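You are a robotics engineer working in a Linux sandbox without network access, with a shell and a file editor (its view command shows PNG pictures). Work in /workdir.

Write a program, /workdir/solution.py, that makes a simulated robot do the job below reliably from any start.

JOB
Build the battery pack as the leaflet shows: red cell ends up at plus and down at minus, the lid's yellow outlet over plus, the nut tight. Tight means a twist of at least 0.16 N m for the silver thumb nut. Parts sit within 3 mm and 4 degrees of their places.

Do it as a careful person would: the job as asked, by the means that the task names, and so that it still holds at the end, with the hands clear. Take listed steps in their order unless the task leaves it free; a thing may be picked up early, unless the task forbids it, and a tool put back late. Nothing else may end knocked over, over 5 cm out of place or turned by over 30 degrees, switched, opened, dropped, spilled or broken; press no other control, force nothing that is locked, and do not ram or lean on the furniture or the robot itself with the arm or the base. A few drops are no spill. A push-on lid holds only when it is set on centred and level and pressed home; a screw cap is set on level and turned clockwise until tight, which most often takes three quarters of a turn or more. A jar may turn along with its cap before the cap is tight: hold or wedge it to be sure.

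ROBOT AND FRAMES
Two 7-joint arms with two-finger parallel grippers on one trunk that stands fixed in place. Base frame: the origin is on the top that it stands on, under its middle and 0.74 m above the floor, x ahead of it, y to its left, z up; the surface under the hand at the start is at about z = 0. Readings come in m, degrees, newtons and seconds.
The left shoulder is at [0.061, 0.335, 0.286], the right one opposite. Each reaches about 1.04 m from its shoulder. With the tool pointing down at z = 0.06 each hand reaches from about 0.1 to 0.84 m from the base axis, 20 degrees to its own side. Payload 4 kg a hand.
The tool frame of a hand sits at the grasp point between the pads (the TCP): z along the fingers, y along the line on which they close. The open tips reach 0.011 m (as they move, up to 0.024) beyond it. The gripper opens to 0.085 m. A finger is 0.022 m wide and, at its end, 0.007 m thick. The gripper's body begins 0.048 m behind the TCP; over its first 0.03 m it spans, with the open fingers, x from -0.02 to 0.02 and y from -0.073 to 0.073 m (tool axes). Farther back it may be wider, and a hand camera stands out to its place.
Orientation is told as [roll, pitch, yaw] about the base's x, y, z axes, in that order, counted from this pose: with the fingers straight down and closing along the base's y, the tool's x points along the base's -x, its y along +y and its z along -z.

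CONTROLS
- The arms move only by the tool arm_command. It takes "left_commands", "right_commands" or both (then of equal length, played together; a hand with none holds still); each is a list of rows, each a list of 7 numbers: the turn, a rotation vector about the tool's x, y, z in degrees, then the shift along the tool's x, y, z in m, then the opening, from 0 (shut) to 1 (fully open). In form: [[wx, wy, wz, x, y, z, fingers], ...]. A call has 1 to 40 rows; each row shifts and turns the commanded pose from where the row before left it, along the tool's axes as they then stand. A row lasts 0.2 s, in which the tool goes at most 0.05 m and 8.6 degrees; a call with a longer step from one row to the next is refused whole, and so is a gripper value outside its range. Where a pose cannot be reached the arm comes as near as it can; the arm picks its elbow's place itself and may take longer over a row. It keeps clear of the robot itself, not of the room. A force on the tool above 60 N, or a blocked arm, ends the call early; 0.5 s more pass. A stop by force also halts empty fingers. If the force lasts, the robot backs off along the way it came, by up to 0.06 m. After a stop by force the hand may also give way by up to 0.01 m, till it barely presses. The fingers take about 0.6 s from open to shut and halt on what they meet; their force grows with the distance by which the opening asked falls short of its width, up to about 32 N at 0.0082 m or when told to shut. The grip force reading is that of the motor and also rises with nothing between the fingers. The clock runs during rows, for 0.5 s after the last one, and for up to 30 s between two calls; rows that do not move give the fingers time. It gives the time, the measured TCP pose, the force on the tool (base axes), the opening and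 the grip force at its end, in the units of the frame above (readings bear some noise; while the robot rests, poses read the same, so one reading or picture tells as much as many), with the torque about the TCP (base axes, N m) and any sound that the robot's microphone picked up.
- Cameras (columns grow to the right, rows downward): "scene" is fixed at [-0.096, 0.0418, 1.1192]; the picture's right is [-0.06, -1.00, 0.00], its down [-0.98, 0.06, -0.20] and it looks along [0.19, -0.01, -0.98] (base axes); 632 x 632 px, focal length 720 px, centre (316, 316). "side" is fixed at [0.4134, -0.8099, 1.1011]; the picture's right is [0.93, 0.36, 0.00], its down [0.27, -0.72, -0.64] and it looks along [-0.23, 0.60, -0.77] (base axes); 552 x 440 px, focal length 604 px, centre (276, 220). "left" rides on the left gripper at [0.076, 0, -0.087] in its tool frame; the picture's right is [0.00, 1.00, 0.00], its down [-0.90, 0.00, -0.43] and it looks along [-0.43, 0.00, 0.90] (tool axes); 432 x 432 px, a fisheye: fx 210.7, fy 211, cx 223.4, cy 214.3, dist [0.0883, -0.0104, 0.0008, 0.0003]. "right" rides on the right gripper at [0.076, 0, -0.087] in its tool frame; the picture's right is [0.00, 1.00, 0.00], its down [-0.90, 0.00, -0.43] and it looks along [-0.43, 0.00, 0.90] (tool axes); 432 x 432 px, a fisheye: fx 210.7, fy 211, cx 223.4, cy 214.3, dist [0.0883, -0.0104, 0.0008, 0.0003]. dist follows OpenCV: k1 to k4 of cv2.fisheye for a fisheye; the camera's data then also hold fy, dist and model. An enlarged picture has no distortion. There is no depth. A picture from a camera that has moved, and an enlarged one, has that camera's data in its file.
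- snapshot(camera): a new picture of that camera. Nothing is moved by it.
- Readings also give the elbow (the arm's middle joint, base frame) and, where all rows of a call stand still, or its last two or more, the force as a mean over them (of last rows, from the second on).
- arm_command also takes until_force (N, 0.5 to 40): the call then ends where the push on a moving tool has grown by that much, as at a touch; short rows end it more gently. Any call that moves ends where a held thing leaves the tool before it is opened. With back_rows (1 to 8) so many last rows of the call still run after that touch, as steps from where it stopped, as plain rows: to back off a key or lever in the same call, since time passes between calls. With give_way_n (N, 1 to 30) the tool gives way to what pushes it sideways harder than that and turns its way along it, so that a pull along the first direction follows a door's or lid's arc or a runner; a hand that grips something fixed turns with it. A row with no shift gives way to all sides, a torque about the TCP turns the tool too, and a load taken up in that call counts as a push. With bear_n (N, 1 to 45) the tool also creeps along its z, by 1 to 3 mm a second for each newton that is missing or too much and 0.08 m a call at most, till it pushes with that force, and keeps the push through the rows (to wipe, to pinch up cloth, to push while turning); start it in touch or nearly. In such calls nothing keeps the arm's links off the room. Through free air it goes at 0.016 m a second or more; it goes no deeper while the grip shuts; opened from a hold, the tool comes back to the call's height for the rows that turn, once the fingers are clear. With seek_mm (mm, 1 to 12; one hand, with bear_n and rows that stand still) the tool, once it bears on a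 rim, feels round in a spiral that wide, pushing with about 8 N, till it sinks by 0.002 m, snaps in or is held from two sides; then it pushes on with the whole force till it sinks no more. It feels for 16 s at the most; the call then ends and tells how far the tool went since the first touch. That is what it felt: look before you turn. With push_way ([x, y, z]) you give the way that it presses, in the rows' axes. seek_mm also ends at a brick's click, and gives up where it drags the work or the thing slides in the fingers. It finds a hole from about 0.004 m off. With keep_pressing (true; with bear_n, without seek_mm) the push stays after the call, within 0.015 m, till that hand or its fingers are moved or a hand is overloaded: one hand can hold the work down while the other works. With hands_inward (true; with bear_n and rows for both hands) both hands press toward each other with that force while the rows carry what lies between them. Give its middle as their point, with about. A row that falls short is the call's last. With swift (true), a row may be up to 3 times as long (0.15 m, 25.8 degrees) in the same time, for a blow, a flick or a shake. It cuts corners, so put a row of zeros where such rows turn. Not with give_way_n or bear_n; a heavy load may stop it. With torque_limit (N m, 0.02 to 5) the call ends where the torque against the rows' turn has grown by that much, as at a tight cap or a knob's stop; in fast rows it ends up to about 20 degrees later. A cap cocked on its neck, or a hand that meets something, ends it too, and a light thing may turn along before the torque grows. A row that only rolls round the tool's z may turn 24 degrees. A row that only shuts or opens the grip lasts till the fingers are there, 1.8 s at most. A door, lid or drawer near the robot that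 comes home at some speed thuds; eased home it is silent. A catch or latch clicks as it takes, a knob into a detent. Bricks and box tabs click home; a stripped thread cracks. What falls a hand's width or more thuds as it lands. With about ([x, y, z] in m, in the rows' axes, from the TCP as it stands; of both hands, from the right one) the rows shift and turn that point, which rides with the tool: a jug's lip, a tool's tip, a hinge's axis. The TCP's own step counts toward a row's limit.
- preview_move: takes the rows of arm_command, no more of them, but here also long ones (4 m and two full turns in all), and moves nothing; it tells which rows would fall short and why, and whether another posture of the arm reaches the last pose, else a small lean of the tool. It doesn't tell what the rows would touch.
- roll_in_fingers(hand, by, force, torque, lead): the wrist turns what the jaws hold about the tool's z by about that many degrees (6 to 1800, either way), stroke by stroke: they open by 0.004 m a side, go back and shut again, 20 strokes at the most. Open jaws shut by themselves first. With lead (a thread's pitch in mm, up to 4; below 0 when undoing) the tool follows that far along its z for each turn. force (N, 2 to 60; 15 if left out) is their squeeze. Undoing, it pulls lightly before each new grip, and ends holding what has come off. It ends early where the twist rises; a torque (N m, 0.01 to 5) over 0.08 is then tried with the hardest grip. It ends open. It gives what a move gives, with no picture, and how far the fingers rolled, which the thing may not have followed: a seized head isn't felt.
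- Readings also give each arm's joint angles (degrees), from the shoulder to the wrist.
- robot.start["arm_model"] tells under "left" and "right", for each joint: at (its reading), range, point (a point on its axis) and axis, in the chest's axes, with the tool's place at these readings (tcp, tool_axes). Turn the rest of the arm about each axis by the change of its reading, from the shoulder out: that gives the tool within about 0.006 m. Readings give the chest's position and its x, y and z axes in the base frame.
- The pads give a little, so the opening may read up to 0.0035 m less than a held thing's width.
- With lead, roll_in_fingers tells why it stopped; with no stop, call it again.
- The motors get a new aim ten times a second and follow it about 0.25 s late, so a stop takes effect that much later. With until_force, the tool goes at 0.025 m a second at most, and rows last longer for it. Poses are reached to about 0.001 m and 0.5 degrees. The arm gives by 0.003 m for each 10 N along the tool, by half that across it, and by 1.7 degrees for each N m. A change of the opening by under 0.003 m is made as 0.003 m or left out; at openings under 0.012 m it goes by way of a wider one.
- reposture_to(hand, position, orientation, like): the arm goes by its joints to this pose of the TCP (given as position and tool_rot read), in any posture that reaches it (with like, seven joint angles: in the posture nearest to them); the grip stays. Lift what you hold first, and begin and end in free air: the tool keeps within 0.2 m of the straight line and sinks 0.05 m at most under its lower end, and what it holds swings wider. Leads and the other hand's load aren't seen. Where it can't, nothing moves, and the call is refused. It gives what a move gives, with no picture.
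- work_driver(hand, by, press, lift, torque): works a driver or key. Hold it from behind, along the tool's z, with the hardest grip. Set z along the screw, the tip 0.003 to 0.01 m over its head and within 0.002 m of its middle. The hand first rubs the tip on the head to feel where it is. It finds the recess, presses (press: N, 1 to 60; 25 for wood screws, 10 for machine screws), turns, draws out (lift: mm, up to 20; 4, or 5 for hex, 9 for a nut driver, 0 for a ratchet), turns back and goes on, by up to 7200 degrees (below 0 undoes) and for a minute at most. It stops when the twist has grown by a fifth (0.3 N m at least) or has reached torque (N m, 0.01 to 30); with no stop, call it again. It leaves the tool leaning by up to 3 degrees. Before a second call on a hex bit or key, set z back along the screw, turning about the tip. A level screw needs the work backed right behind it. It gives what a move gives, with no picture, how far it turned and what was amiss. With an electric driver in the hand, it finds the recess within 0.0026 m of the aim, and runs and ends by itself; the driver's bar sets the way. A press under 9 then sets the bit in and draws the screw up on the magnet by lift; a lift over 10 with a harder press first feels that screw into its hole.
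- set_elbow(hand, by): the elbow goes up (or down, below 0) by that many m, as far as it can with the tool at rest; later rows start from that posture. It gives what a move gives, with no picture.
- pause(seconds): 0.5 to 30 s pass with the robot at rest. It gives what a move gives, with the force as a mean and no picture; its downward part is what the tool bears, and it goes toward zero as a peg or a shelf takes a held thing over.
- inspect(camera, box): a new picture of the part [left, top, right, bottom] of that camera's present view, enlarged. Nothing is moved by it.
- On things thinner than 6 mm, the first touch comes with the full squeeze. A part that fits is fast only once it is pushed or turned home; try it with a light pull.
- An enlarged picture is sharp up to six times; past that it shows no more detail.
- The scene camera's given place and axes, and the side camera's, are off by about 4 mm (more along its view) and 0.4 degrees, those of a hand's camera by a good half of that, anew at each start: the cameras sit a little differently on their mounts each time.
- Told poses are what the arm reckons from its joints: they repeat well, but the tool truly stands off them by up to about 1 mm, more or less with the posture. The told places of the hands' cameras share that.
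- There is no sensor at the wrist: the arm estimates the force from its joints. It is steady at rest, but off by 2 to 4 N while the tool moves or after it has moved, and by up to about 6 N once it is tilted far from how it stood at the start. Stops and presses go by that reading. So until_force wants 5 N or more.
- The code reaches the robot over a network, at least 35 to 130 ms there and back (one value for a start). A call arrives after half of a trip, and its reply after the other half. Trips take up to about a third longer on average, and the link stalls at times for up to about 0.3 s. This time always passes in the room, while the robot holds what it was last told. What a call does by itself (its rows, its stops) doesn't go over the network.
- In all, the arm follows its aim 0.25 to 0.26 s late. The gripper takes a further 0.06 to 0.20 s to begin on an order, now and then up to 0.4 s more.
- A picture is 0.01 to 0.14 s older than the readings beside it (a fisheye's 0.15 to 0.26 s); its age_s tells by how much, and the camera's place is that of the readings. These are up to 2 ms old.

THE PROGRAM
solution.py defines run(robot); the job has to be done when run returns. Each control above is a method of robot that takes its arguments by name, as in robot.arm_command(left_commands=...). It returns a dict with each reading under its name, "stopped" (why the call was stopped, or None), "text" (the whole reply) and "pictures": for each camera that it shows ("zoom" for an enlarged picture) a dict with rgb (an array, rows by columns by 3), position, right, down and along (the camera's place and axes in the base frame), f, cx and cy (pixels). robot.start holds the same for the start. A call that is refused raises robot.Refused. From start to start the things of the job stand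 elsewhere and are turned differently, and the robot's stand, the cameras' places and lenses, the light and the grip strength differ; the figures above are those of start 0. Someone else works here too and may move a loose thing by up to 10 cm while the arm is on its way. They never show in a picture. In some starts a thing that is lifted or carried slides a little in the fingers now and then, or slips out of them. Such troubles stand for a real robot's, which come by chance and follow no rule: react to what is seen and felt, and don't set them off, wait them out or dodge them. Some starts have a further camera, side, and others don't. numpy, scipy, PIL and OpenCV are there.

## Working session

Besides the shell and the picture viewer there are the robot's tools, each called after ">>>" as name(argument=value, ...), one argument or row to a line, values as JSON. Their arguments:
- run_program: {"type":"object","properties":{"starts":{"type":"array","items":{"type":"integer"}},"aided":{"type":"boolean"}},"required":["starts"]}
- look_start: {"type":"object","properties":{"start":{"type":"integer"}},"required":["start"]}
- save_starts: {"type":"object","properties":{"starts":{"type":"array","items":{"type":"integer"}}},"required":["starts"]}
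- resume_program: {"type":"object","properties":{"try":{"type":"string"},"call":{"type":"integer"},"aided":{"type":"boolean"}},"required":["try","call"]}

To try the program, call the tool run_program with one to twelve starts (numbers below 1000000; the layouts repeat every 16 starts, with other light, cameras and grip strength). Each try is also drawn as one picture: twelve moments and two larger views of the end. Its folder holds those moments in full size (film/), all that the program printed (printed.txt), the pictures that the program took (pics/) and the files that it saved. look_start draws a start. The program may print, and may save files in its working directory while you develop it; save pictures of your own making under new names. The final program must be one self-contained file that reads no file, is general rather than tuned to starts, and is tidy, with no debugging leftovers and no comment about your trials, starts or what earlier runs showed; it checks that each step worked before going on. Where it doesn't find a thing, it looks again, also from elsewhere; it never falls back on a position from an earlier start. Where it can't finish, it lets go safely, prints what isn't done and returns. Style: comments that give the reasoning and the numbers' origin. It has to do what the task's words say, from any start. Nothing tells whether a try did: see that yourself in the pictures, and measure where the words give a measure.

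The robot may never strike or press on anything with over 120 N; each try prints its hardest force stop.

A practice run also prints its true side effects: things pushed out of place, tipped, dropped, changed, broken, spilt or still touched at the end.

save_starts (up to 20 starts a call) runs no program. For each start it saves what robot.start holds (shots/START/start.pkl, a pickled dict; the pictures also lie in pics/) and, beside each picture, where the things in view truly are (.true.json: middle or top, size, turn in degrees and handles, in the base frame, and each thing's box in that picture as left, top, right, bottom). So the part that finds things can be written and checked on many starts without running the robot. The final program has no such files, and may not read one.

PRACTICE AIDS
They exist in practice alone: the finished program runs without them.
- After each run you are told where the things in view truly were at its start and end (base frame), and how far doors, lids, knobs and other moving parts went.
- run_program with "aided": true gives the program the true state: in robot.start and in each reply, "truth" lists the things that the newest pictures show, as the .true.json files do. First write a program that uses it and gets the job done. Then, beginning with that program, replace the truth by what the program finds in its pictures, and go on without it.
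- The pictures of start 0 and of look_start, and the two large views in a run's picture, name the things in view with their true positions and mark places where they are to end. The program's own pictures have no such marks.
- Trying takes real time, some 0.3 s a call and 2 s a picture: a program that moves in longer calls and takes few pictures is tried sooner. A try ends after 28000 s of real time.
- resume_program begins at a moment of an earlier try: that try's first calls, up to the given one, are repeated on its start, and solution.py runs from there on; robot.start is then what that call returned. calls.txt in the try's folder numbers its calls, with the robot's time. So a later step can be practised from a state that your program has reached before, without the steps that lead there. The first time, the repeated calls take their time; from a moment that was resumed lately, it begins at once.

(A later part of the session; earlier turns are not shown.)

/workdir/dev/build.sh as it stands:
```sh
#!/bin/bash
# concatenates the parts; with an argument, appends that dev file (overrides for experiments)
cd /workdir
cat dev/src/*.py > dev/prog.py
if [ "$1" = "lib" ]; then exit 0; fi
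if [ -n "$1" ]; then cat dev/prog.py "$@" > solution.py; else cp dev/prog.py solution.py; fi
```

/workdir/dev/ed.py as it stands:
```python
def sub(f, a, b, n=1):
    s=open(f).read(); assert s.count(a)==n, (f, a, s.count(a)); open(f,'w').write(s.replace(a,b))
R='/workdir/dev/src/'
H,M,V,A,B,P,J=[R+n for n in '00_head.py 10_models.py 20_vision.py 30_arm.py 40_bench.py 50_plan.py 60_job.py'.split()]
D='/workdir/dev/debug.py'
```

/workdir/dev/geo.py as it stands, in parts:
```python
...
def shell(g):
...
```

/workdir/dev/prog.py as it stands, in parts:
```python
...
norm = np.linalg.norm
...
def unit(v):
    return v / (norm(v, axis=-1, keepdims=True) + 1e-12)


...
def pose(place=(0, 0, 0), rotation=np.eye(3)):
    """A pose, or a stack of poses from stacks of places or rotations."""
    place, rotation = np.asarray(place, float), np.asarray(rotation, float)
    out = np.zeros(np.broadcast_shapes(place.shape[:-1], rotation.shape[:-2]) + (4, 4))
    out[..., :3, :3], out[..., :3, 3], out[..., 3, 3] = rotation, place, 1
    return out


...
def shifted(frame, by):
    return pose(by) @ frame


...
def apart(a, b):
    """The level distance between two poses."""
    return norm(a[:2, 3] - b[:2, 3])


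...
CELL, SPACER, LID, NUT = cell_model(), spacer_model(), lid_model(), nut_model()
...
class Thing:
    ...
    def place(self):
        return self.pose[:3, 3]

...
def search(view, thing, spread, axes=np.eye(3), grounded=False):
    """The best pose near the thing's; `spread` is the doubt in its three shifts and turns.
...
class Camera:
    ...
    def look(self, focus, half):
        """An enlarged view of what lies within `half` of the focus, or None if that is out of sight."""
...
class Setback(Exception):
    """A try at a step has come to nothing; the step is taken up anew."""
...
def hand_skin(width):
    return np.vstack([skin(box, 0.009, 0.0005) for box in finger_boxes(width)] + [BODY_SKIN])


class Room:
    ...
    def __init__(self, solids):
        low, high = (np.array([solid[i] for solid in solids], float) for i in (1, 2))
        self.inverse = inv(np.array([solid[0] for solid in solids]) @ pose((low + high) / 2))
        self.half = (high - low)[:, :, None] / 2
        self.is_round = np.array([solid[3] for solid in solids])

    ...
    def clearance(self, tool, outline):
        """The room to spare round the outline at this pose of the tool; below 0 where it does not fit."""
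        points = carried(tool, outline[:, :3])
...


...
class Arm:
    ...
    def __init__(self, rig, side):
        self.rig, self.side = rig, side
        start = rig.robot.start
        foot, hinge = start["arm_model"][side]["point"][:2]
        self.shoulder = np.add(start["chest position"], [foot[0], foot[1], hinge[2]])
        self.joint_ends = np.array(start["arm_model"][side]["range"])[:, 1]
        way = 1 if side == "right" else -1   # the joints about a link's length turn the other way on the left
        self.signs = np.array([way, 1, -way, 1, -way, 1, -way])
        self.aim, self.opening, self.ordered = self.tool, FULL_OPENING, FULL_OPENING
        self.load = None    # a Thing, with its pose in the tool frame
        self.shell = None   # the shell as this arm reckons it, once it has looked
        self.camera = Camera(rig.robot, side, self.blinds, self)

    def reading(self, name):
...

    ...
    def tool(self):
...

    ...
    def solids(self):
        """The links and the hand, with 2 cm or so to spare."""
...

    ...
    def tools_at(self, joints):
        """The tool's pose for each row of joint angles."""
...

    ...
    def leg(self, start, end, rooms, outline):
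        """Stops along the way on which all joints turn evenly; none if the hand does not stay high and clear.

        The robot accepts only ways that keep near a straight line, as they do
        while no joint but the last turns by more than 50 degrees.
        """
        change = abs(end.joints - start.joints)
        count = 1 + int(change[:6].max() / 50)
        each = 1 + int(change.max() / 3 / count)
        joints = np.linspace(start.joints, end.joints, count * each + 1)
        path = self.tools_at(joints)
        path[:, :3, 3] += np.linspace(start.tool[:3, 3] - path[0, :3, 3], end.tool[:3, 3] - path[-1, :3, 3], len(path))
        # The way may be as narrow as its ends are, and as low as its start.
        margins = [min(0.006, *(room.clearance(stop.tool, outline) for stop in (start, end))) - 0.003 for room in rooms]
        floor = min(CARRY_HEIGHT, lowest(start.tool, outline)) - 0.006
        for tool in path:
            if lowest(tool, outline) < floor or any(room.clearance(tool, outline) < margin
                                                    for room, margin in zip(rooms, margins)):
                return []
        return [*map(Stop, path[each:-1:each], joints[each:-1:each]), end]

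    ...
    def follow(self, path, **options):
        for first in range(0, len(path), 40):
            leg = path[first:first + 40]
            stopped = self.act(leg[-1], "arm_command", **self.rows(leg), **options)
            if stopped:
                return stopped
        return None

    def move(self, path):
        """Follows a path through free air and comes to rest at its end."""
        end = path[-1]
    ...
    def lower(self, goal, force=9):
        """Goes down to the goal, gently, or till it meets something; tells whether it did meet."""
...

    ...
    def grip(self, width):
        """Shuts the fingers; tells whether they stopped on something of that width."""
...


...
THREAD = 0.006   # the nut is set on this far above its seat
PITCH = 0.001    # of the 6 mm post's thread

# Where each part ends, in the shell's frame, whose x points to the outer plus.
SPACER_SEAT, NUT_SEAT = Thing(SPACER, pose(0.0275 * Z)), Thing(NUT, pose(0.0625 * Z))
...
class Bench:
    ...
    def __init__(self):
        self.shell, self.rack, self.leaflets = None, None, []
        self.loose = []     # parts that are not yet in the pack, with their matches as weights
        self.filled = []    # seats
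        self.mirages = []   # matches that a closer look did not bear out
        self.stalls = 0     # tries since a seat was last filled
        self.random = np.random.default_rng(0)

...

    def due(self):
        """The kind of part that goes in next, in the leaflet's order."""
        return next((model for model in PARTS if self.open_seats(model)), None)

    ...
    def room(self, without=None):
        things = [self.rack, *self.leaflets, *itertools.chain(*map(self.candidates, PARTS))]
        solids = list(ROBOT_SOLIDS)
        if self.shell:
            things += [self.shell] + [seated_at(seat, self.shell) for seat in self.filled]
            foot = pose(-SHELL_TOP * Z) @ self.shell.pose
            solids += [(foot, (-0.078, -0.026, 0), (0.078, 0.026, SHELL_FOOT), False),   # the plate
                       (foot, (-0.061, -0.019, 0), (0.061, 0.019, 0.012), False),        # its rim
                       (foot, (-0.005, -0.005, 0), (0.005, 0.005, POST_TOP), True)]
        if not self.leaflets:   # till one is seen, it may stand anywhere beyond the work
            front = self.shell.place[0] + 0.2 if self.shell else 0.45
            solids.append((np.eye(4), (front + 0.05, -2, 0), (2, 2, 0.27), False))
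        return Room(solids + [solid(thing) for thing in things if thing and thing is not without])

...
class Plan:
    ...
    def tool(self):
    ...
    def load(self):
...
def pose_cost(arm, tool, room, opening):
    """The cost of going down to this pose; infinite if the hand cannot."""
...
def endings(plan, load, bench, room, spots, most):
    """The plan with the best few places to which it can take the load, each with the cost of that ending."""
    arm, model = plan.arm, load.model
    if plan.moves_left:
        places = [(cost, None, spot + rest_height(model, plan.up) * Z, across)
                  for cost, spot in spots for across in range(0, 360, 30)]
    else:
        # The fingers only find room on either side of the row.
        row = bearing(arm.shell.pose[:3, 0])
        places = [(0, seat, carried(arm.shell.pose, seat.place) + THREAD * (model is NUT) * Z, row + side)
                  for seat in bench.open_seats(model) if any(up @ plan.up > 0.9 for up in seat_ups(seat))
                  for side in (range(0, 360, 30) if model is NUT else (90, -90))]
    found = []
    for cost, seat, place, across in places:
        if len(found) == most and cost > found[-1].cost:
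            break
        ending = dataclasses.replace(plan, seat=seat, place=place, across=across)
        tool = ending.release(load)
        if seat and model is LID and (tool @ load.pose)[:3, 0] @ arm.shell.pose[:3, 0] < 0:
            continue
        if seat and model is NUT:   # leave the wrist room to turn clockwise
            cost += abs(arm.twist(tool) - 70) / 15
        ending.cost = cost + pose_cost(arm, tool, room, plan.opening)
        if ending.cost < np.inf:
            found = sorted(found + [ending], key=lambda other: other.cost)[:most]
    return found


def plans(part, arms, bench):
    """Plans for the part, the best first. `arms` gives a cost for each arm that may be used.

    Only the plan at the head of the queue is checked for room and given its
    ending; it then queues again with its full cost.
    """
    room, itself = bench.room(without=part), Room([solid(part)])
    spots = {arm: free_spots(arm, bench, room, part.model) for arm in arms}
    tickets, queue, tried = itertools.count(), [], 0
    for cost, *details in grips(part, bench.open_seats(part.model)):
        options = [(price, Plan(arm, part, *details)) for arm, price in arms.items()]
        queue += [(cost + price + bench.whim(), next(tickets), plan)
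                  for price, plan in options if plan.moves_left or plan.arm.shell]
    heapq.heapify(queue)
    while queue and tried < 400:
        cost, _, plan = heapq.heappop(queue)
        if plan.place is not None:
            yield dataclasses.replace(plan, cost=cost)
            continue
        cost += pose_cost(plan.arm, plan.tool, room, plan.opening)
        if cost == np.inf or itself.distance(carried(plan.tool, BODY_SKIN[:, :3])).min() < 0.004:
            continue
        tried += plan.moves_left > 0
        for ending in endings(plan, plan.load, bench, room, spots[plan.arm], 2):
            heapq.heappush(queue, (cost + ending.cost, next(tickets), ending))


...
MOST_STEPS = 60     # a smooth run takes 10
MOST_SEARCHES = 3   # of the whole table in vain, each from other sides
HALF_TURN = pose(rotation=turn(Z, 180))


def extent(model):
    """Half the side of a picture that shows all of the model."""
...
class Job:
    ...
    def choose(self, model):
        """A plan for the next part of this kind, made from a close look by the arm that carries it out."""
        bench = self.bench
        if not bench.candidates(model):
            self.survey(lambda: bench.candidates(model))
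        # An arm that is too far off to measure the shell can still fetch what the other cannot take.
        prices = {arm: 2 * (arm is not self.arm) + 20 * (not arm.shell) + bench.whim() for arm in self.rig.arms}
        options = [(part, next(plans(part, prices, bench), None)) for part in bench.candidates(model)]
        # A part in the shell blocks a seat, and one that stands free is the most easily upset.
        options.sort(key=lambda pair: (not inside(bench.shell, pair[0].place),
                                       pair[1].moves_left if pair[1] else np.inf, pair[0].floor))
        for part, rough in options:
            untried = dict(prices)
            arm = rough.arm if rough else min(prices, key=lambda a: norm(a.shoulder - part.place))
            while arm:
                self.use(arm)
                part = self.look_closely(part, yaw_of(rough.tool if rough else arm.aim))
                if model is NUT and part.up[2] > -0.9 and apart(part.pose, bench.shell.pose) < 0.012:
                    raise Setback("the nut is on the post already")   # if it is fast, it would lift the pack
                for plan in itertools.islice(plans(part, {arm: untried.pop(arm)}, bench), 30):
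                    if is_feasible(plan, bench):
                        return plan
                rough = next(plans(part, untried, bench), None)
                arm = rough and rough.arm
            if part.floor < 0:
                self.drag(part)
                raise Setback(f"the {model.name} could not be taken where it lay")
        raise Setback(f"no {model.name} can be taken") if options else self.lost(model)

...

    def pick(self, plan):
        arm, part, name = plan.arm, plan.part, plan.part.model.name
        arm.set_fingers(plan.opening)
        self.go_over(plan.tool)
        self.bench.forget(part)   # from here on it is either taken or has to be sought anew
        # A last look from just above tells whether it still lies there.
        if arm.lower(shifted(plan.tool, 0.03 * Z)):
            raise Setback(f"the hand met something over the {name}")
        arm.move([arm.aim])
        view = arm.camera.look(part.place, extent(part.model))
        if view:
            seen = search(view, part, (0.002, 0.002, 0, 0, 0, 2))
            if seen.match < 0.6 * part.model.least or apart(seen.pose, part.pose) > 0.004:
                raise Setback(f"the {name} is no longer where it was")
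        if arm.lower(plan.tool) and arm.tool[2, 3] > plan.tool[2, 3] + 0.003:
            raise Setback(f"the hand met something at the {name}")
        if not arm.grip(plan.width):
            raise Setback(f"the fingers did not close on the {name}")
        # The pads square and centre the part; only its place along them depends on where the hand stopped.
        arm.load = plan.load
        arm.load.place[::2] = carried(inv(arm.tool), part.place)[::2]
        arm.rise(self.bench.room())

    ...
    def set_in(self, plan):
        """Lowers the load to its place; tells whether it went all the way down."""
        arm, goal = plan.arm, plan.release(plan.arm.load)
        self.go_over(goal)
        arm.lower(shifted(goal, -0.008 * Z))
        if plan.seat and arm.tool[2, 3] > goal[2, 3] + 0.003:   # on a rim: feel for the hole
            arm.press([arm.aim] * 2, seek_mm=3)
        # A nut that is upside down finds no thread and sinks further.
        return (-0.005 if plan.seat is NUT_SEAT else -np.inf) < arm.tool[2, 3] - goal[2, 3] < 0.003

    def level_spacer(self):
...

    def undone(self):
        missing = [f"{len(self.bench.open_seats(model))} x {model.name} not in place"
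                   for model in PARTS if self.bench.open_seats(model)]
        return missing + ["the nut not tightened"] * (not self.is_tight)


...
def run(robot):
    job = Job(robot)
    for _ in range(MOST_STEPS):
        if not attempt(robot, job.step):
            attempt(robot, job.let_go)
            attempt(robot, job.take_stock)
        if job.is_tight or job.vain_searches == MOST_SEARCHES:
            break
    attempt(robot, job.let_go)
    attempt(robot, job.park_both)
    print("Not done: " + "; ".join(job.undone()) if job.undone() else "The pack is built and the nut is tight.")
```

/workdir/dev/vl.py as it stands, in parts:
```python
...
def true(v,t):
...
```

```bash
cd /workdir; python3 - <<'E'
import pickle, numpy as np
s=pickle.load(open('runs/044_start14/state_63.pkl','rb'))
r=s['readings']
for k in r:
    if k.startswith('left'): print(k, r[k])
print([ (l[1][:3,3].round(3)) for l in s['leaflets']], s['shell'][1][:3,3])
s=pickle.load(open('runs/044_start14/state_59.pkl','rb'))
r=s['readings']
for k in r:
    if k.startswith('left'): print(k, r[k])
E
cat runs/044_start14/printed.txt | tail -5; ls runs/044_start14/pics | head -30
```

```text
left_position [0.6313, -0.065, 0.3547]
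left_tool_rot [-54.4, -38.6, 20.8]
left_wrist_force [-13.5, 8.8, 5.7]
left_wrist_torque [0.52, 0.38, 0.48]
left_grip_width 0.036
left_grasp_force 1.9
left_joint angles [25.2, 23.5, -3.7, 100.6, 68.5, -15.1, 75.7]
left_elbow [0.2141, 0.264, 0.6718]
[array([ 0.487, -0.594,  0.132]), array([0.464, 0.048, 0.132])] [ 0.19913786 -0.57963619  0.034     ]
left_position [0.3795, -0.2688, 0.0583]
left_tool_rot [0.0, -52.2, -90.1]
left_wrist_force [-4.1, 1.8, 5.5]
left_mean force [-4.05, 1.84, 5.63]
left_wrist_torque [0.39, -0.56, 0.69]
left_grip_width 0.0336
left_grasp_force 0.1
left_joint angles [47.6, 54.3, -0.4, 100.1, 63.6, -36.1, 150.9]
left_elbow [0.2939, 0.082, 0.532]
left joints allow a turn about the tool's z of [120.0, -360.0]
Setback: the cell is no longer where it was
Setback: the cell slipped out of the fingers
Setback: the cell is no longer where it was
Setback: the hand met something at the cell
Not done: 1 x cell not in place; 1 x spacer not in place; 1 x lid not in place; 1 x nut not in place; the nut not tightened
000_left.json
000_left.png
000_right.json
000_right.png
000_scene.json
000_scene.png
000_side.json
000_side.png
001_zoom.json
001_zoom.png
009_zoom.json
009_zoom.png
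010_zoom.json
010_zoom.png
011_zoom.json
011_zoom.png
012_zoom.json
012_zoom.png
013_zoom.json
013_zoom.png
020_zoom.json
020_zoom.png
024_zoom.json
024_zoom.png
028_zoom.json
028_zoom.png
032_zoom.json
032_zoom.png
043_zoom.json
043_zoom.png
```

View /workdir/runs/044_start14/film/02_140s.png

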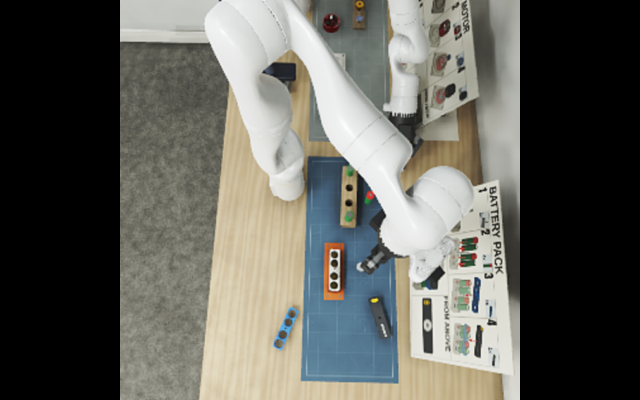

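```bash
cd /workdir; ls shots | head -50; python3 - <<'E'
import pickle, numpy as np, cv2, json, glob
ims=[]
for s in (14,0,7,13,2,5):
    st=pickle.load(open(f'shots/{s}/start.pkl','rb'))
    p=st['pictures']['scene']; im=np.ascontiguousarray(p['rgb'][:,:,::-1]).astype(np.uint8)
    R=np.array([p['right'],p['down'],p['along']]); 
    def pr(P):
        c=R@(np.array(P)-p['position']); return (int(p['cx']+p['f']*c[0]/c[2]), int(p['cy']+p['f']*c[1]/c[2]))
    for x in np.arange(0.4,0.85,0.05):
        cv2.line(im,pr([x,-1,0]),pr([x,-.25,0]),(0,0,255),1); cv2.putText(im,'%.2f'%x,pr([x,-.25,0]),0,.35,(255,0,0),1)
    cv2.putText(im,str(s),(10,620),0,1,(0,0,255),2)
    ims.append(im)
cv2.imwrite('view/a.png',np.vstack([np.hstack(ims[:3]),np.hstack(ims[3:])]))
E
```

```text
0
1
10
105
11
12
121
13
137
14
15
153
16
169
17
18
185
19
2
20
201
217
22
23
24
25
26
27
28
29
3
30
31
32
34
35
36
37
38
39
4
40
41
42
43
44
45
46
48
5
```

View /workdir/view/a.png

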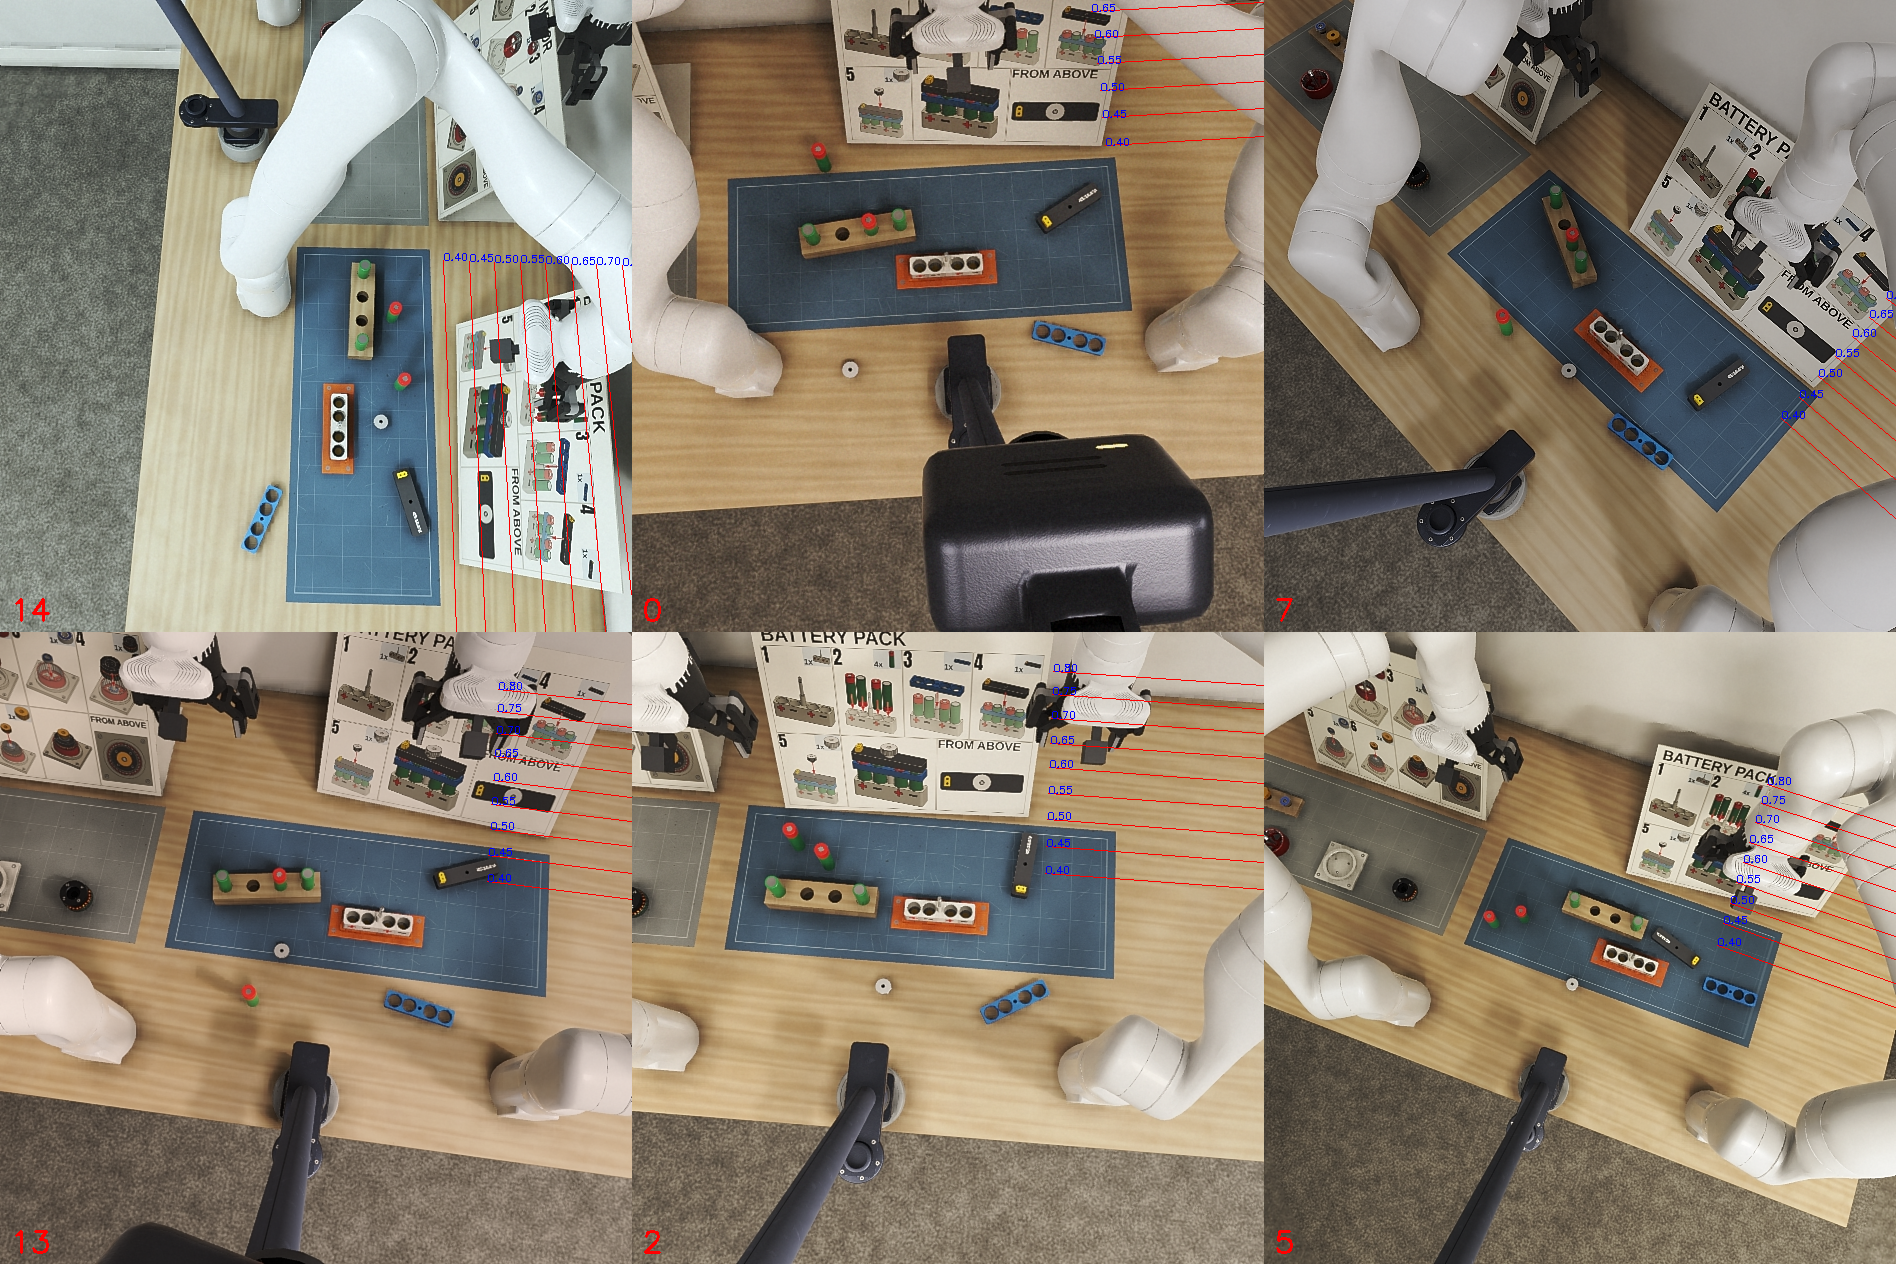

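```bash
cd /workdir; python3 - <<'E'
import json, glob, os
for s in sorted(int(d) for d in os.listdir('shots')):
    things={}
    for f in glob.glob(f'shots/{s}/**/*.true.json',recursive=True)+glob.glob(f'pics/*{s}_*.true.json')[:0]:
        d=json.load(open(f)); L=d if isinstance(d,list) else d.get('things',d)
        for t in L: things.setdefault(t['name'],t)
    if s==0: print(list(things))
    g=lambda n: next(( (things[k].get('centre') or things[k].get('middle') or things[k].get('top')) for k in things if n in k),None)
    sh=g('pack shell')
    if sh and s<33:
        print(s, 'shell',sh[:2], [(k[:14], round((t.get('centre') or t.get('top'))[0]-sh[0],3), round((t.get('centre') or t.get('top'))[1]-sh[1],3)) for k,t in things.items() if 'leaflet' in k or 'mat' in k or 'wall' in k or 'table' in k or 'bench' in k])
E
```

```text
['green cell', 'blue cell spacer', 'black contact lid', 'silver thumb nut', 'leaflet', 'white pack shell', 'wooden cell rack']
0 shell [0.199, 0.02] [('leaflet', 0.305, -0.066)]
2 shell [0.299, -0.08] [('leaflet', 0.276, 0.076)]
4 shell [0.249, -0.03] [('leaflet', 0.253, 0.096)]
5 shell [0.299, -0.08] [('leaflet', 0.303, -0.126)]
6 shell [0.249, -0.53] [('leaflet', 0.289, 0.62)]
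7 shell [0.299, 0.02] [('leaflet', 0.276, -0.067)]
8 shell [0.299, -0.53] [('leaflet', 0.312, -0.034)]
11 shell [0.299, -0.08] [('leaflet', 0.309, 0.069)]
12 shell [0.299, 0.02] [('leaflet', 0.311, -0.101)]
13 shell [0.299, -0.08] [('leaflet', 0.319, -0.084)]
14 shell [0.199, -0.58] [('leaflet', 0.289, 0.62)]
16 shell [0.199, 0.02] [('leaflet', 0.305, -0.066)]
18 shell [0.299, -0.08] [('leaflet', 0.276, 0.076)]
20 shell [0.249, -0.03] [('leaflet', 0.253, 0.096)]
22 shell [0.249, -0.53] [('leaflet', 0.289, 0.62)]
23 shell [0.299, 0.02] [('leaflet', 0.276, -0.067)]
24 shell [0.299, -0.53] [('leaflet', 0.289, 0.62)]
27 shell [0.299, -0.08] [('leaflet', 0.309, 0.069)]
28 shell [0.299, 0.02] [('leaflet', 0.311, -0.101)]
29 shell [0.299, -0.08] [('leaflet', 0.319, -0.084)]
30 shell [0.199, -0.58] [('leaflet', 0.289, 0.62)]
32 shell [0.199, 0.02] [('leaflet', 0.305, -0.066)]
```

```bash
cd /workdir; grep -E "PLAN|SETBACK|refined|stop:" runs/044_start9/log.txt | cut -c1-230 | sed -n '1,200p' | awk '/c2[5-9][0-9] |c[3-6][0-9][0-9] /' | head -80; tail -5 runs/044_start9/printed.txt
```

```text
[518.4 c259 r218]  refined v45 cell m0.86 [ 231.1 -270.6   41. ] up[-0. -0. -1.] b18.9 | true [0.231, -0.27, 0.041] tilt 180 yaw 84.0
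[518.4 c261 r218] PLAN right cell left=0 pick yaw 176 lean 18 tw -7 z 67.7 -> [ 249.3 -412.7   43. ] yaw 90 lean 18 tw -23
[530.3 c270 r222]   stop: row 5 (right hand): the held thing left the tool;  [0.2342, -0.2716, 0.1441] F [-2.7, -0.7, -1.7] T [0.09, -0.18, -0.09] w 0.0
[531.7 c270 r222] SETBACK the cell slipped out of the fingers
[554.9 c283 r238]  refined v50 cell m0.54 [ 246.4 -133.2   41. ] up[ 0.   -0.01 -1.  ] b29.4 | true [0.246, -0.133, 0.041] tilt 180 yaw 83.0
[554.9 c285 r238] PLAN right cell left=0 pick yaw -180 lean 12 tw -26 z 68.0 -> [ 249.3 -412.7   43. ] yaw 90 lean 12 tw -31
[577.7 c301 r249]   stop: row 11 (right hand): the force 's line, as far alo [0.2495, -0.4143, 0.0698] F [-1.6, -2.0, 1.1] T [0.13, -0.14, 0.06] w 0.0208
[601.1 c310 r257]  refined v54 cell m0.80 [ 358.4 -463.1   10.5] up[ 1.   -0.02  0.  ] b-19.9 | true [0.358, -0.463, 0.011] tilt 90 yaw -20.0
[601.1 c312 r258] PLAN right cell left=0 pick yaw 80 lean 66 tw -154 z 27.2 -> [ 249.2 -447.7   43. ] yaw 90 lean 25 tw -15
[625.6 c322 r264]   stop: row 2 (right hand): the force 's line, as far alon [0.3661, -0.4548, 0.0544] F [-2.5, 1.0, -1.9] T [-0.25, 0.39, 0.26] w 0.0327
[626.8 c322 r264] SETBACK the hand met something at the cell
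[658.7 c337 r280]  refined v58 cell m0.79 [ 358.  -462.8   10.5] up[ 1.   -0.02  0.  ] b-19.9 | true [0.358, -0.463, 0.011] tilt 90 yaw -20.0
[658.7 c339 r280] PLAN right cell left=0 pick yaw 80 lean 66 tw -154 z 27.2 -> [ 249.2 -447.7   43. ] yaw 90 lean 25 tw -15
[683.3 c349 r287]   stop: row 2 (right hand): the force 's line, as far alon [0.3657, -0.4548, 0.0526] F [-2.9, -0.9, -1.4] T [0.01, 0.27, -0.07] w 0.0337
[684.6 c349 r287] SETBACK the hand met something at the cell
[716.3 c365 r300]  refined v62 cell m0.79 [ 358.2 -462.7   10.5] up[ 1.   -0.02  0.  ] b-19.9 | true [0.358, -0.463, 0.011] tilt 90 yaw -20.0
[716.3 c367 r301] PLAN right cell left=0 pick yaw 80 lean 66 tw -154 z 27.2 -> [ 249.2 -447.7   43. ] yaw 90 lean 25 tw -15
[741.1 c377 r307]   stop: row 3 (right hand): the force 's line, as far alon [0.365, -0.4546, 0.0505] F [-4.1, -0.7, -1.4] T [-0.01, 0.21, 0.08] w 0.0333
[742.4 c377 r307] SETBACK the hand met something at the cell
[772.5 c392 r319]  refined v66 cell m0.79 [ 358.2 -462.8   10.5] up[ 1.   -0.03  0.  ] b-19.9 | true [0.358, -0.463, 0.011] tilt 90 yaw -20.0
[772.5 c394 r320] PLAN right cell left=0 pick yaw 80 lean 66 tw -154 z 27.2 -> [ 249.2 -447.7   43. ] yaw 90 lean 25 tw -15
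[797.2 c404 r326]   stop: row 2 (right hand): the force 's line, as far alon [0.3661, -0.4546, 0.0526] F [-4.7, -0.4, -0.4] T [0.07, 0.01, 0.12] w 0.0327
[798.5 c404 r326] SETBACK the hand met something at the cell
[827.4 c419 r337]  refined v70 cell m0.82 [ 357.9 -462.5   10.4] up[ 1.   -0.08  0.  ] b-20.0 | true [0.358, -0.463, 0.011] tilt 90 yaw -20.0
[827.4 c421 r338] PLAN right cell left=0 pick yaw 80 lean 66 tw -153 z 27.2 -> [ 249.2 -447.7   43. ] yaw 90 lean 25 tw -17
[843.5 c430 r342]   stop: row 2 (right hand): the force 's line, as far alon [0.3707, -0.4376, 0.0549] F [-4.6, -2.8, -2.4] T [-0.07, 0.14, 0.02] w 0.0333
[844.7 c430 r342] SETBACK the hand met something at the cell
[875.1 c446 r353]  refined v74 cell m0.79 [ 358.1 -463.1   10.5] up[ 1.   -0.02  0.  ] b-20.0 | true [0.358, -0.463, 0.011] tilt 90 yaw -20.0
[875.1 c448 r354] PLAN right cell left=0 pick yaw 80 lean 66 tw -153 z 27.2 -> [ 249.2 -447.7   43. ] yaw 90 lean 25 tw -17
[899.6 c458 r360]   stop: row 2 (right hand): the force 's line, as far alon [0.3711, -0.4379, 0.0548] F [-4.4, -1.5, -0.6] T [0.02, 0.17, 0.12] w 0.0333
[900.9 c458 r360] SETBACK the hand met something at the cell
[930.1 c473 r371]  refined v78 cell m0.79 [ 358.2 -462.8   10.5] up[ 1.   -0.02  0.  ] b-19.9 | true [0.358, -0.463, 0.011] tilt 90 yaw -20.0
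[930.1 c475 r372] PLAN right cell left=0 pick yaw 80 lean 66 tw -154 z 27.2 -> [ 249.2 -447.7   43. ] yaw 90 lean 25 tw -15
[954.7 c485 r377]   stop: row 2 (right hand): the force 's line, as far alon [0.3654, -0.4544, 0.0506] F [-1.5, 0.9, -0.9] T [-0.08, 0.19, 0.0] w 0.0333
[956.1 c485 r377] SETBACK the hand met something at the cell
[985.5 c500 r389]  refined v82 cell m0.79 [ 358.  -463.    10.5] up[ 1.   -0.03  0.  ] b-19.9 | true [0.358, -0.463, 0.011] tilt 90 yaw -20.0
[985.5 c502 r389] PLAN right cell left=0 pick yaw 80 lean 66 tw -154 z 27.2 -> [ 249.2 -447.7   43. ] yaw 90 lean 25 tw -15
[1009.9 c512 r395]   stop: row 3 (right hand): the force 's line, as far alon [0.3652, -0.4548, 0.0506] F [-4.0, 0.2, -2.6] T [-0.18, 0.33, 0.37] w 0.0327
[1011.3 c512 r395] SETBACK the hand met something at the cell
[1040.9 c527 r407]  refined v86 cell m0.80 [ 358.3 -462.9   10.5] up[ 1.   -0.02  0.  ] b-19.9 | true [0.358, -0.463, 0.011] tilt 90 yaw -20.0
[1040.9 c529 r407] PLAN right cell left=0 pick yaw 80 lean 66 tw -154 z 27.2 -> [ 249.2 -447.7   43. ] yaw 90 lean 25 tw -15
[1065.5 c539 r413]   stop: row 3 (right hand): the force 's line, as far alon [0.3657, -0.4552, 0.0507] F [-4.6, 1.1, -0.8] T [-0.27, 0.11, 0.29] w 0.0337
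[1067.0 c539 r413] SETBACK the hand met something at the cell
[1097.0 c555 r425]  refined v90 cell m0.81 [ 358.2 -462.3   10.5] up[ 1.   -0.05  0.  ] b-19.9 | true [0.358, -0.463, 0.011] tilt 90 yaw -20.0
[1097.0 c557 r426] PLAN right cell left=0 pick yaw 80 lean 66 tw -153 z 27.2 -> [ 249.2 -447.7   43. ] yaw 90 lean 25 tw -17
[1112.6 c566 r430]   stop: row 2 (right hand): the force 's line, as far alon [0.3711, -0.4374, 0.0538] F [-3.0, 0.3, -1.5] T [-0.11, 0.17, 0.0] w 0.0327
[1113.9 c566 r430] SETBACK the hand met something at the cell
[1143.1 c581 r441]  refined v94 cell m0.78 [ 358.2 -462.8   10.5] up[ 1.   -0.03  0.  ] b-19.9 | true [0.358, -0.463, 0.011] tilt 90 yaw -20.0
[1143.1 c583 r441] PLAN right cell left=0 pick yaw 80 lean 66 tw -154 z 27.2 -> [ 249.2 -447.7   43. ] yaw 90 lean 25 tw -15
[1167.6 c593 r447]   stop: row 2 (right hand): the force 's line, as far alon [0.3655, -0.4549, 0.052] F [-4.7, 0.7, -2.8] T [-0.2, 0.06, 0.31] w 0.0337
[1168.9 c593 r447] SETBACK the hand met something at the cell
[1198.6 c608 r459]  refined v98 cell m0.78 [ 358.1 -462.8   10.5] up[ 1.   -0.02  0.  ] b-20.0 | true [0.358, -0.463, 0.011] tilt 90 yaw -20.0
[1198.6 c610 r459] PLAN right cell left=0 pick yaw 80 lean 66 tw -153 z 27.2 -> [ 249.2 -447.7   43. ] yaw 90 lean 25 tw -17
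[1223.3 c620 r464]   stop: row 2 (right hand): the force 's line, as far alon [0.371, -0.4382, 0.0548] F [-2.3, -0.7, -3.1] T [-0.17, 0.3, -0.11] w 0.0333
[1224.5 c620 r464] SETBACK the hand met something at the cell
[1254.5 c635 r476]  refined v102 cell m0.78 [ 358.1 -462.8   10.5] up[ 1.   -0.02  0.  ] b-19.9 | true [0.358, -0.463, 0.011] tilt 90 yaw -20.0
[1254.5 c637 r479] PLAN right cell left=0 pick yaw 80 lean 66 tw -154 z 27.2 -> [ 249.2 -447.7   43. ] yaw 90 lean 25 tw -15
[1279.2 c647 r484]   stop: row 3 (right hand): the force 's line, as far alon [0.3654, -0.4549, 0.0504] F [-2.8, -1.2, -1.0] T [0.08, 0.19, 0.05] w 0.0333
[1280.5 c647 r484] SETBACK the hand met something at the cell
[1311.6 c663 r496]  refined v106 cell m0.80 [ 358.3 -462.8   10.5] up[ 1.   -0.02  0.  ] b-19.9 | true [0.358, -0.463, 0.011] tilt 90 yaw -20.0
[1311.6 c665 r496] PLAN right cell left=0 pick yaw 80 lean 66 tw -153 z 27.2 -> [ 249.2 -447.7   43. ] yaw 90 lean 25 tw -17
[1336.3 c675 r502]   stop: row 2 (right hand): the force 's line, as far alon [0.3716, -0.4369, 0.0549] F [-3.0, 0.3, -2.7] T [-0.3, 0.24, 0.1] w 0.0327
[1337.5 c675 r502] SETBACK the hand met something at the cell
[1379.0 c696 r516]  refined v110 cell m0.89 [ 357.7 -464.8   10.4] up[0.97 0.23 0.  ] b160.5 | true [0.358, -0.463, 0.011] tilt 90 yaw -20.0
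[1379.0 c698 r516] PLAN left cell left=1 pick yaw 71 lean 45 tw -84 z 26.3 -> [ 389.3 -130.2   35. ] yaw -120 lean 45 tw 42
Setback: the cell is no longer where it was
Setback: the nut slipped out of the fingers
Setback: no nut is where one seemed to be
Setback: the nut stopped short of the lid
The pack is built and the nut is tight.
```

```bash
cd /workdir; python3 - <<'E'
import sys; sys.path.insert(0,'dev')
from ed import *
# room: wall and unseen leaflets
sub(B,'''        if not self.leaflets:   # till one is seen, it may stand anywhere beyond the work
            front = self.shell.place[0] + 0.2 if self.shell else 0.45
            solids.append((np.eye(4), (front + 0.05, -2, 0), (2, 2, 0.27), False))
        return''','''        # Leaflets stand in the strip before the wall, 0.27 m high. Only the work's own is sure to be seen.
        x, y, _ = self.shell.place if self.shell else 0.25 * X
        known = 0.38 * any(abs(leaflet.place[1] - y) < 0.3 for leaflet in self.leaflets)
        solids += [(pose([x, y, 0]), (0.25, side * known, 0), (1, side * 2, 0.27), False) for side in (-1, 1)]
        solids.append((pose([x, y, 0]), (WALL, -2, 0), (1, 2, 2), False))
        return''')
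sub(B,'''PITCH = 0.001    # of the 6 mm post's thread
''','''PITCH = 0.001    # of the 6 mm post's thread
WALL = 0.4       # the table ends at a wall 0.42 m behind the shell
''')
sub(A,'''        self.half = (high - low)[:, :, None] / 2''','''        self.half = abs(high - low)[:, :, None] / 2''')
# baulked grips
sub(B,'''        self.stalls = 0     # tries since''','''        self.baulked = []   # grips on the way to which the hand met something
        self.stalls = 0     # tries since''')
sub(B,'''    def due(self):''','''    def misgiving(self, tool):
        """A cost for each time that much the same grip, within 4 cm and 25 degrees, was baulked."""
        return 16 * sum(apart(tool, other) < 0.04 and abs((tool * other)[:3, :3].sum(0)).min() > 0.9
                        for other in self.baulked)

    def due(self):''')
sub(P,'''        cost += pose_cost(plan.arm, plan.tool, room, plan.opening)
''','''        cost += pose_cost(plan.arm, plan.tool, room, plan.opening) + bench.misgiving(plan.tool)
''')
sub(J,'''        if arm.lower(shifted(plan.tool, 0.03 * Z)):
            raise Setback(f"the hand met something over the {name}")
        arm.move([arm.aim])
        view = arm.camera.look(part.place, extent(part.model))
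        if view:
            seen = search(view, part, (0.002, 0.002, 0, 0, 0, 2))
            if seen.match < 0.6 * part.model.least or apart(seen.pose, part.pose) > 0.004:
                raise Setback(f"the {name} is no longer where it was")
        if arm.lower(plan.tool) and arm.tool[2, 3] > plan.tool[2, 3] + 0.003:
            raise Setback(f"the hand met something at the {name}")
''','''        self.descend(plan, 0.03)
        arm.move([arm.aim])
        view = arm.camera.look(part.place, extent(part.model))
        if view:
            seen = search(view, part, (0.002, 0.002, 0, 0, 0, 2))
            if seen.match < 0.6 * part.model.least or apart(seen.pose, part.pose) > 0.004:
                raise Setback(f"the {name} is no longer where it was")
        self.descend(plan, 0)
''')
sub(J,'''    def pick(self, plan):''','''    def descend(self, plan, height):
        """Lowers the open hand to this height over its grip."""
        arm, goal = plan.arm, shifted(plan.tool, height * Z)
        if arm.lower(goal) and arm.tool[2, 3] > goal[2, 3] + 0.003:
            self.bench.baulked.append(plan.tool)
            raise Setback(f"the hand met something at the {plan.part.model.name}")

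    def pick(self, plan):''')
# closed fingers at the seat
sub(P,'''        if seat and model is NUT:   # leave''','''        if seat and room.clearance(tool, hand_skin(round(plan.width, 3))) < 0.0015:
            continue   # the shut pads would catch a neighbour, which would then lift the pack
        if seat and model is NUT:   # leave''')
sub(J,'''        # A nut that is upside down finds no thread and sinks further.
        return (-0.005 if plan.seat is NUT_SEAT else -np.inf) < arm.tool[2, 3] - goal[2, 3] < 0.003
''','''        height = arm.tool[2, 3] - goal[2, 3]
        if plan.seat is NUT_SEAT:   # upside down it finds no thread and sinks further
            return -0.005 < height < 0.003
        # A part that is nearly in may have slid in the fingers, and one that sticks would lift the pack.
        return height < 0.008
''')
sub(J,'''        """Lowers the load to its place; tells whether it went all the way down."""''','''        """Lowers the load to its place; tells whether it went far enough down to be let go."""''')
sub(J,'''20 * (not arm.shell)''','''100 * (not arm.shell)''')
sub(J,'''        # An arm that is too far off to measure the shell can still fetch what the other cannot take.''','''        # An arm that is too far off to measure the shell only fetches what the other cannot take at all.''')
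# dead ends
sub(A,'''        self.shell = None   # the shell as this arm reckons it, once it has looked
''','''        self.shell = None   # the shell as this arm reckons it, once it has looked
        self.dead_ends = []   # joint angles just beyond where it has run into something
''')
sub(A,'''        path = self.tools_at(joints)
        path[:, :3, 3] +=''','''        if any(norm(joints - dead_end, axis=1).min() < 12 for dead_end in self.dead_ends):
            return []
        path = self.tools_at(joints)
        path[:, :3, 3] +=''')
sub(A,'''        if stopped:
            raise Setback(f"the {self.side} arm was stopped: {stopped}")
        return True
''','''        if stopped:
            joints = self.reading("joint angles")
            self.dead_ends.append(joints + 15 * unit(stop.joints - joints))
            raise Setback(f"the {self.side} arm was stopped: {stopped}")
        return True
''')
sub(J,'''MOST_SEARCHES = 3   # of the whole table in vain, each from other sides
''','''MOST_SEARCHES = 3   # of the whole table in vain, each from other sides
MOST_KNOCKS = 3     # of an arm against something that it does not know of
''')
sub(J,'''        if job.is_tight or job.vain_searches == MOST_SEARCHES:
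            break''','''        if job.is_tight or job.is_hopeless():
            break''')
sub(J,'''    def undone(self):''','''    def is_hopeless(self):
        return self.vain_searches >= MOST_SEARCHES or any(len(arm.dead_ends) >= MOST_KNOCKS for arm in self.rig.arms)

    def undone(self):''')
E
dev/build.sh lib; awk 'length>120' dev/prog.py; cat dev/mc2.sh; cat dev/mc.py | head -90
```

```text
#!/bin/bash
# two MC processes: mc2.sh first count [model]
cd /workdir; dev/build.sh lib; export OMP_NUM_THREADS=1 OPENBLAS_NUM_THREADS=1
timeout 560 python3 dev/mc.py $1 $2 $3 > /tmp/a.txt 2>&1 & timeout 560 python3 dev/mc.py $(($1+$2)) $2 $3 > /tmp/b.txt 2>&1; wait
cat /tmp/a.txt /tmp/b.txt | cut -c1-150
"""offline Monte Carlo of planner + travel with a kinematic fake robot. usage: mc.py first count [model] [-v]"""
import sys, glob, pickle, time, collections
sys.path.insert(0,'/workdir/dev')
import prog as P
from prog import *
np.set_printoptions(suppress=True, linewidth=200, precision=3)
VERB='-v' in sys.argv
MODELS={m.name:m for m in (CELL,SPACER,LID,NUT,SHELL,RACK,LEAFLET)}
un=lambda t: None if t is None else Thing(MODELS[t[0]],t[1].copy(),*t[2:])
class Fake:
    class Refused(Exception): pass
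    def __init__(s,start): s.start=start; s.r={k:v for k,v in start.items() if k!='pictures'}; s.r['stopped']=None; s.rig=None; s.swings=0
    def put(s,arm,tool,width=None,like=None):
        h=arm.side; s.r[h+'_position']=tool[:3,3]; s.r[h+'_tool_rot']=Rotation.from_matrix(tool[:3,:3]@FINGERS_DOWN).as_euler('xyz',degrees=True)
        q=arm.posture(tool,s.r[h+'_joint angles'][4]) if like is None else np.array(like); s.short+=int(np.any(abs(q)>arm.joint_ends)); s.r[h+'_joint angles']=q; a=q*arm.signs
        s.r[h+'_elbow']=arm.shoulder+UPPER_ARM*(turn(Z,a[0])@turn(Y,a[1]))[:,2]
        if width is not None: s.r[h+'_grip_width']=width
    def arm(s,h): return [a for a in s.rig.arms if a.side==h][0]
    def arm_command(s,**k):
        h='left' if 'left_commands' in k else 'right'; arm=s.arm(h); t=arm.aim
        for row in k[h+'_commands']:
            t=t@pose(row[3:6],Rotation.from_rotvec(row[:3],degrees=True).as_matrix())
            w=carried(t,-WRIST*Z)-arm.shoulder
            if not .243<norm(w)<.735 and 'until_force' not in k: s.short+=1
        if 'until_force' in k and s.floor is not None: t=shifted(t,max(0,s.floor-t[2,3])*Z)
        s.put(arm,t,row[6]*FULL_OPENING if row[6] else s.width); return dict(s.r)
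    def reposture_to(s,hand,position,orientation,like):
        s.swings+=1
        s.put(s.arm(hand),pose(position,Rotation.from_euler('xyz',orientation,degrees=True).as_matrix()@FINGERS_DOWN),like=like); return dict(s.r)
    def preview_move(s,**k): return dict(text='every row is in reach')
    short=0; floor=None; width=0
def scenes():
    out={}
    for d in sorted(glob.glob('/workdir/runs/0[1-9]*_start*')):
        fs=sorted(glob.glob(d+'/state_*.pkl'),key=lambda f:int(f.split('_')[-1][:-4]))
        if not fs or not glob.glob(d+'/start0.pkl'): continue
        for f in fs[:5]:
            s=pickle.load(open(f,'rb'))
            if s['shell'] and not s['filled'] and len(s['loose'])>=7 and s['rack'] and s['leaflets']:
                out[int(d.split('start')[-1])%16]=(d,s)
    return out
START=pickle.load(open('/workdir/runs/024_start26/start0.pkl','rb'))
def setup(state,model):
    fake=Fake(START); job=Job(fake); fake.rig=job.rig; b=job.bench
    b.shell,b.rack=un(state['shell']),un(state['rack']); b.leaflets=[un(t) for t in state['leaflets']]; b.loose=[un(t) for t in state['loose']]
    b.loose=list(itertools.chain(*map(b.candidates,PARTS)))
    for arm in job.workers(): arm.shell=b.shell
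    k=PARTS.index(model)
    b.filled=[s for s in SEATS if PARTS.index(s.model)<k]; b.loose=[t for t in b.loose if PARTS.index(t.model)>=k]
    job.park_both()
    return fake,job
def describe(p):
    rel=p.release(p.load)
    return '%s left=%d yaw %.0f lean %.0f -> %s yaw %.0f lean %.0f'%(p.arm.side,p.moves_left,yaw_of(p.tool),angle(p.tool[:3,2],-Z),np.round(p.place*1000),yaw_of(rel),angle(rel[:3,2],-Z))
def play(fake,job,part,most=8):
    """returns (ok, steps, events)"""
    b=job.bench; model=part.model; ev=[]; n0=len(b.filled); where=[part]
    def look_closely(p,yaw):
        for spin in (0,90,-90):
            if job.look_down(p.place,0.1,0.085,yaw+spin) is not None: return p
        raise Setback('no view')
    job.look_closely=look_closely
    def review(seats):
        if job.look_down(carried(b.shell.pose,seats[0].place),0.05,0.075,yaw_of(job.arm.aim)) is None: raise Setback('no review')
        b.filled+=seats; return {seats[0]:0}
    job.review=review; job.survey=lambda f: None
    for a in job.rig.arms: a.camera.look=lambda focus,half: 0
    pick,set_in,ml=job.pick,job.set_in,job.measure_load
    def pick2(plan): fake.width=plan.width; fake.floor=None; ev.append(describe(plan)); where[0]=plan.part; pick(plan)
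    def set_in2(plan): ev[-1]=describe(plan); fake.floor=plan.release(plan.arm.load)[2,3]; r=set_in(plan); fake.floor=None; return r
    job.pick,job.set_in=pick2,set_in2
    drag=job.drag
    def drag2(p):
        a=p.place.copy(); lower=Arm.lower; Arm.lower=lambda s,g,force=9: lower(s,g) or True
        try: drag(p)
        finally: Arm.lower=lower
        ev.append('drag %s'%np.round((p.place-a)*1000))
    job.drag=drag2
    class V: pass
    def ml2(goal):
        job.arm.camera.look=lambda f,h: V; P.as_held=lambda v,l,t: l
        try: r=ml(goal)
        finally: job.arm.camera.look=lambda f,h: 0
        if not r: ev.append('unmeasured')
        return r
    job.measure_load=ml2
    for step in range(most):
        b.stalls+=1
        try: job.move_part(model)
        except Setback as e:
```

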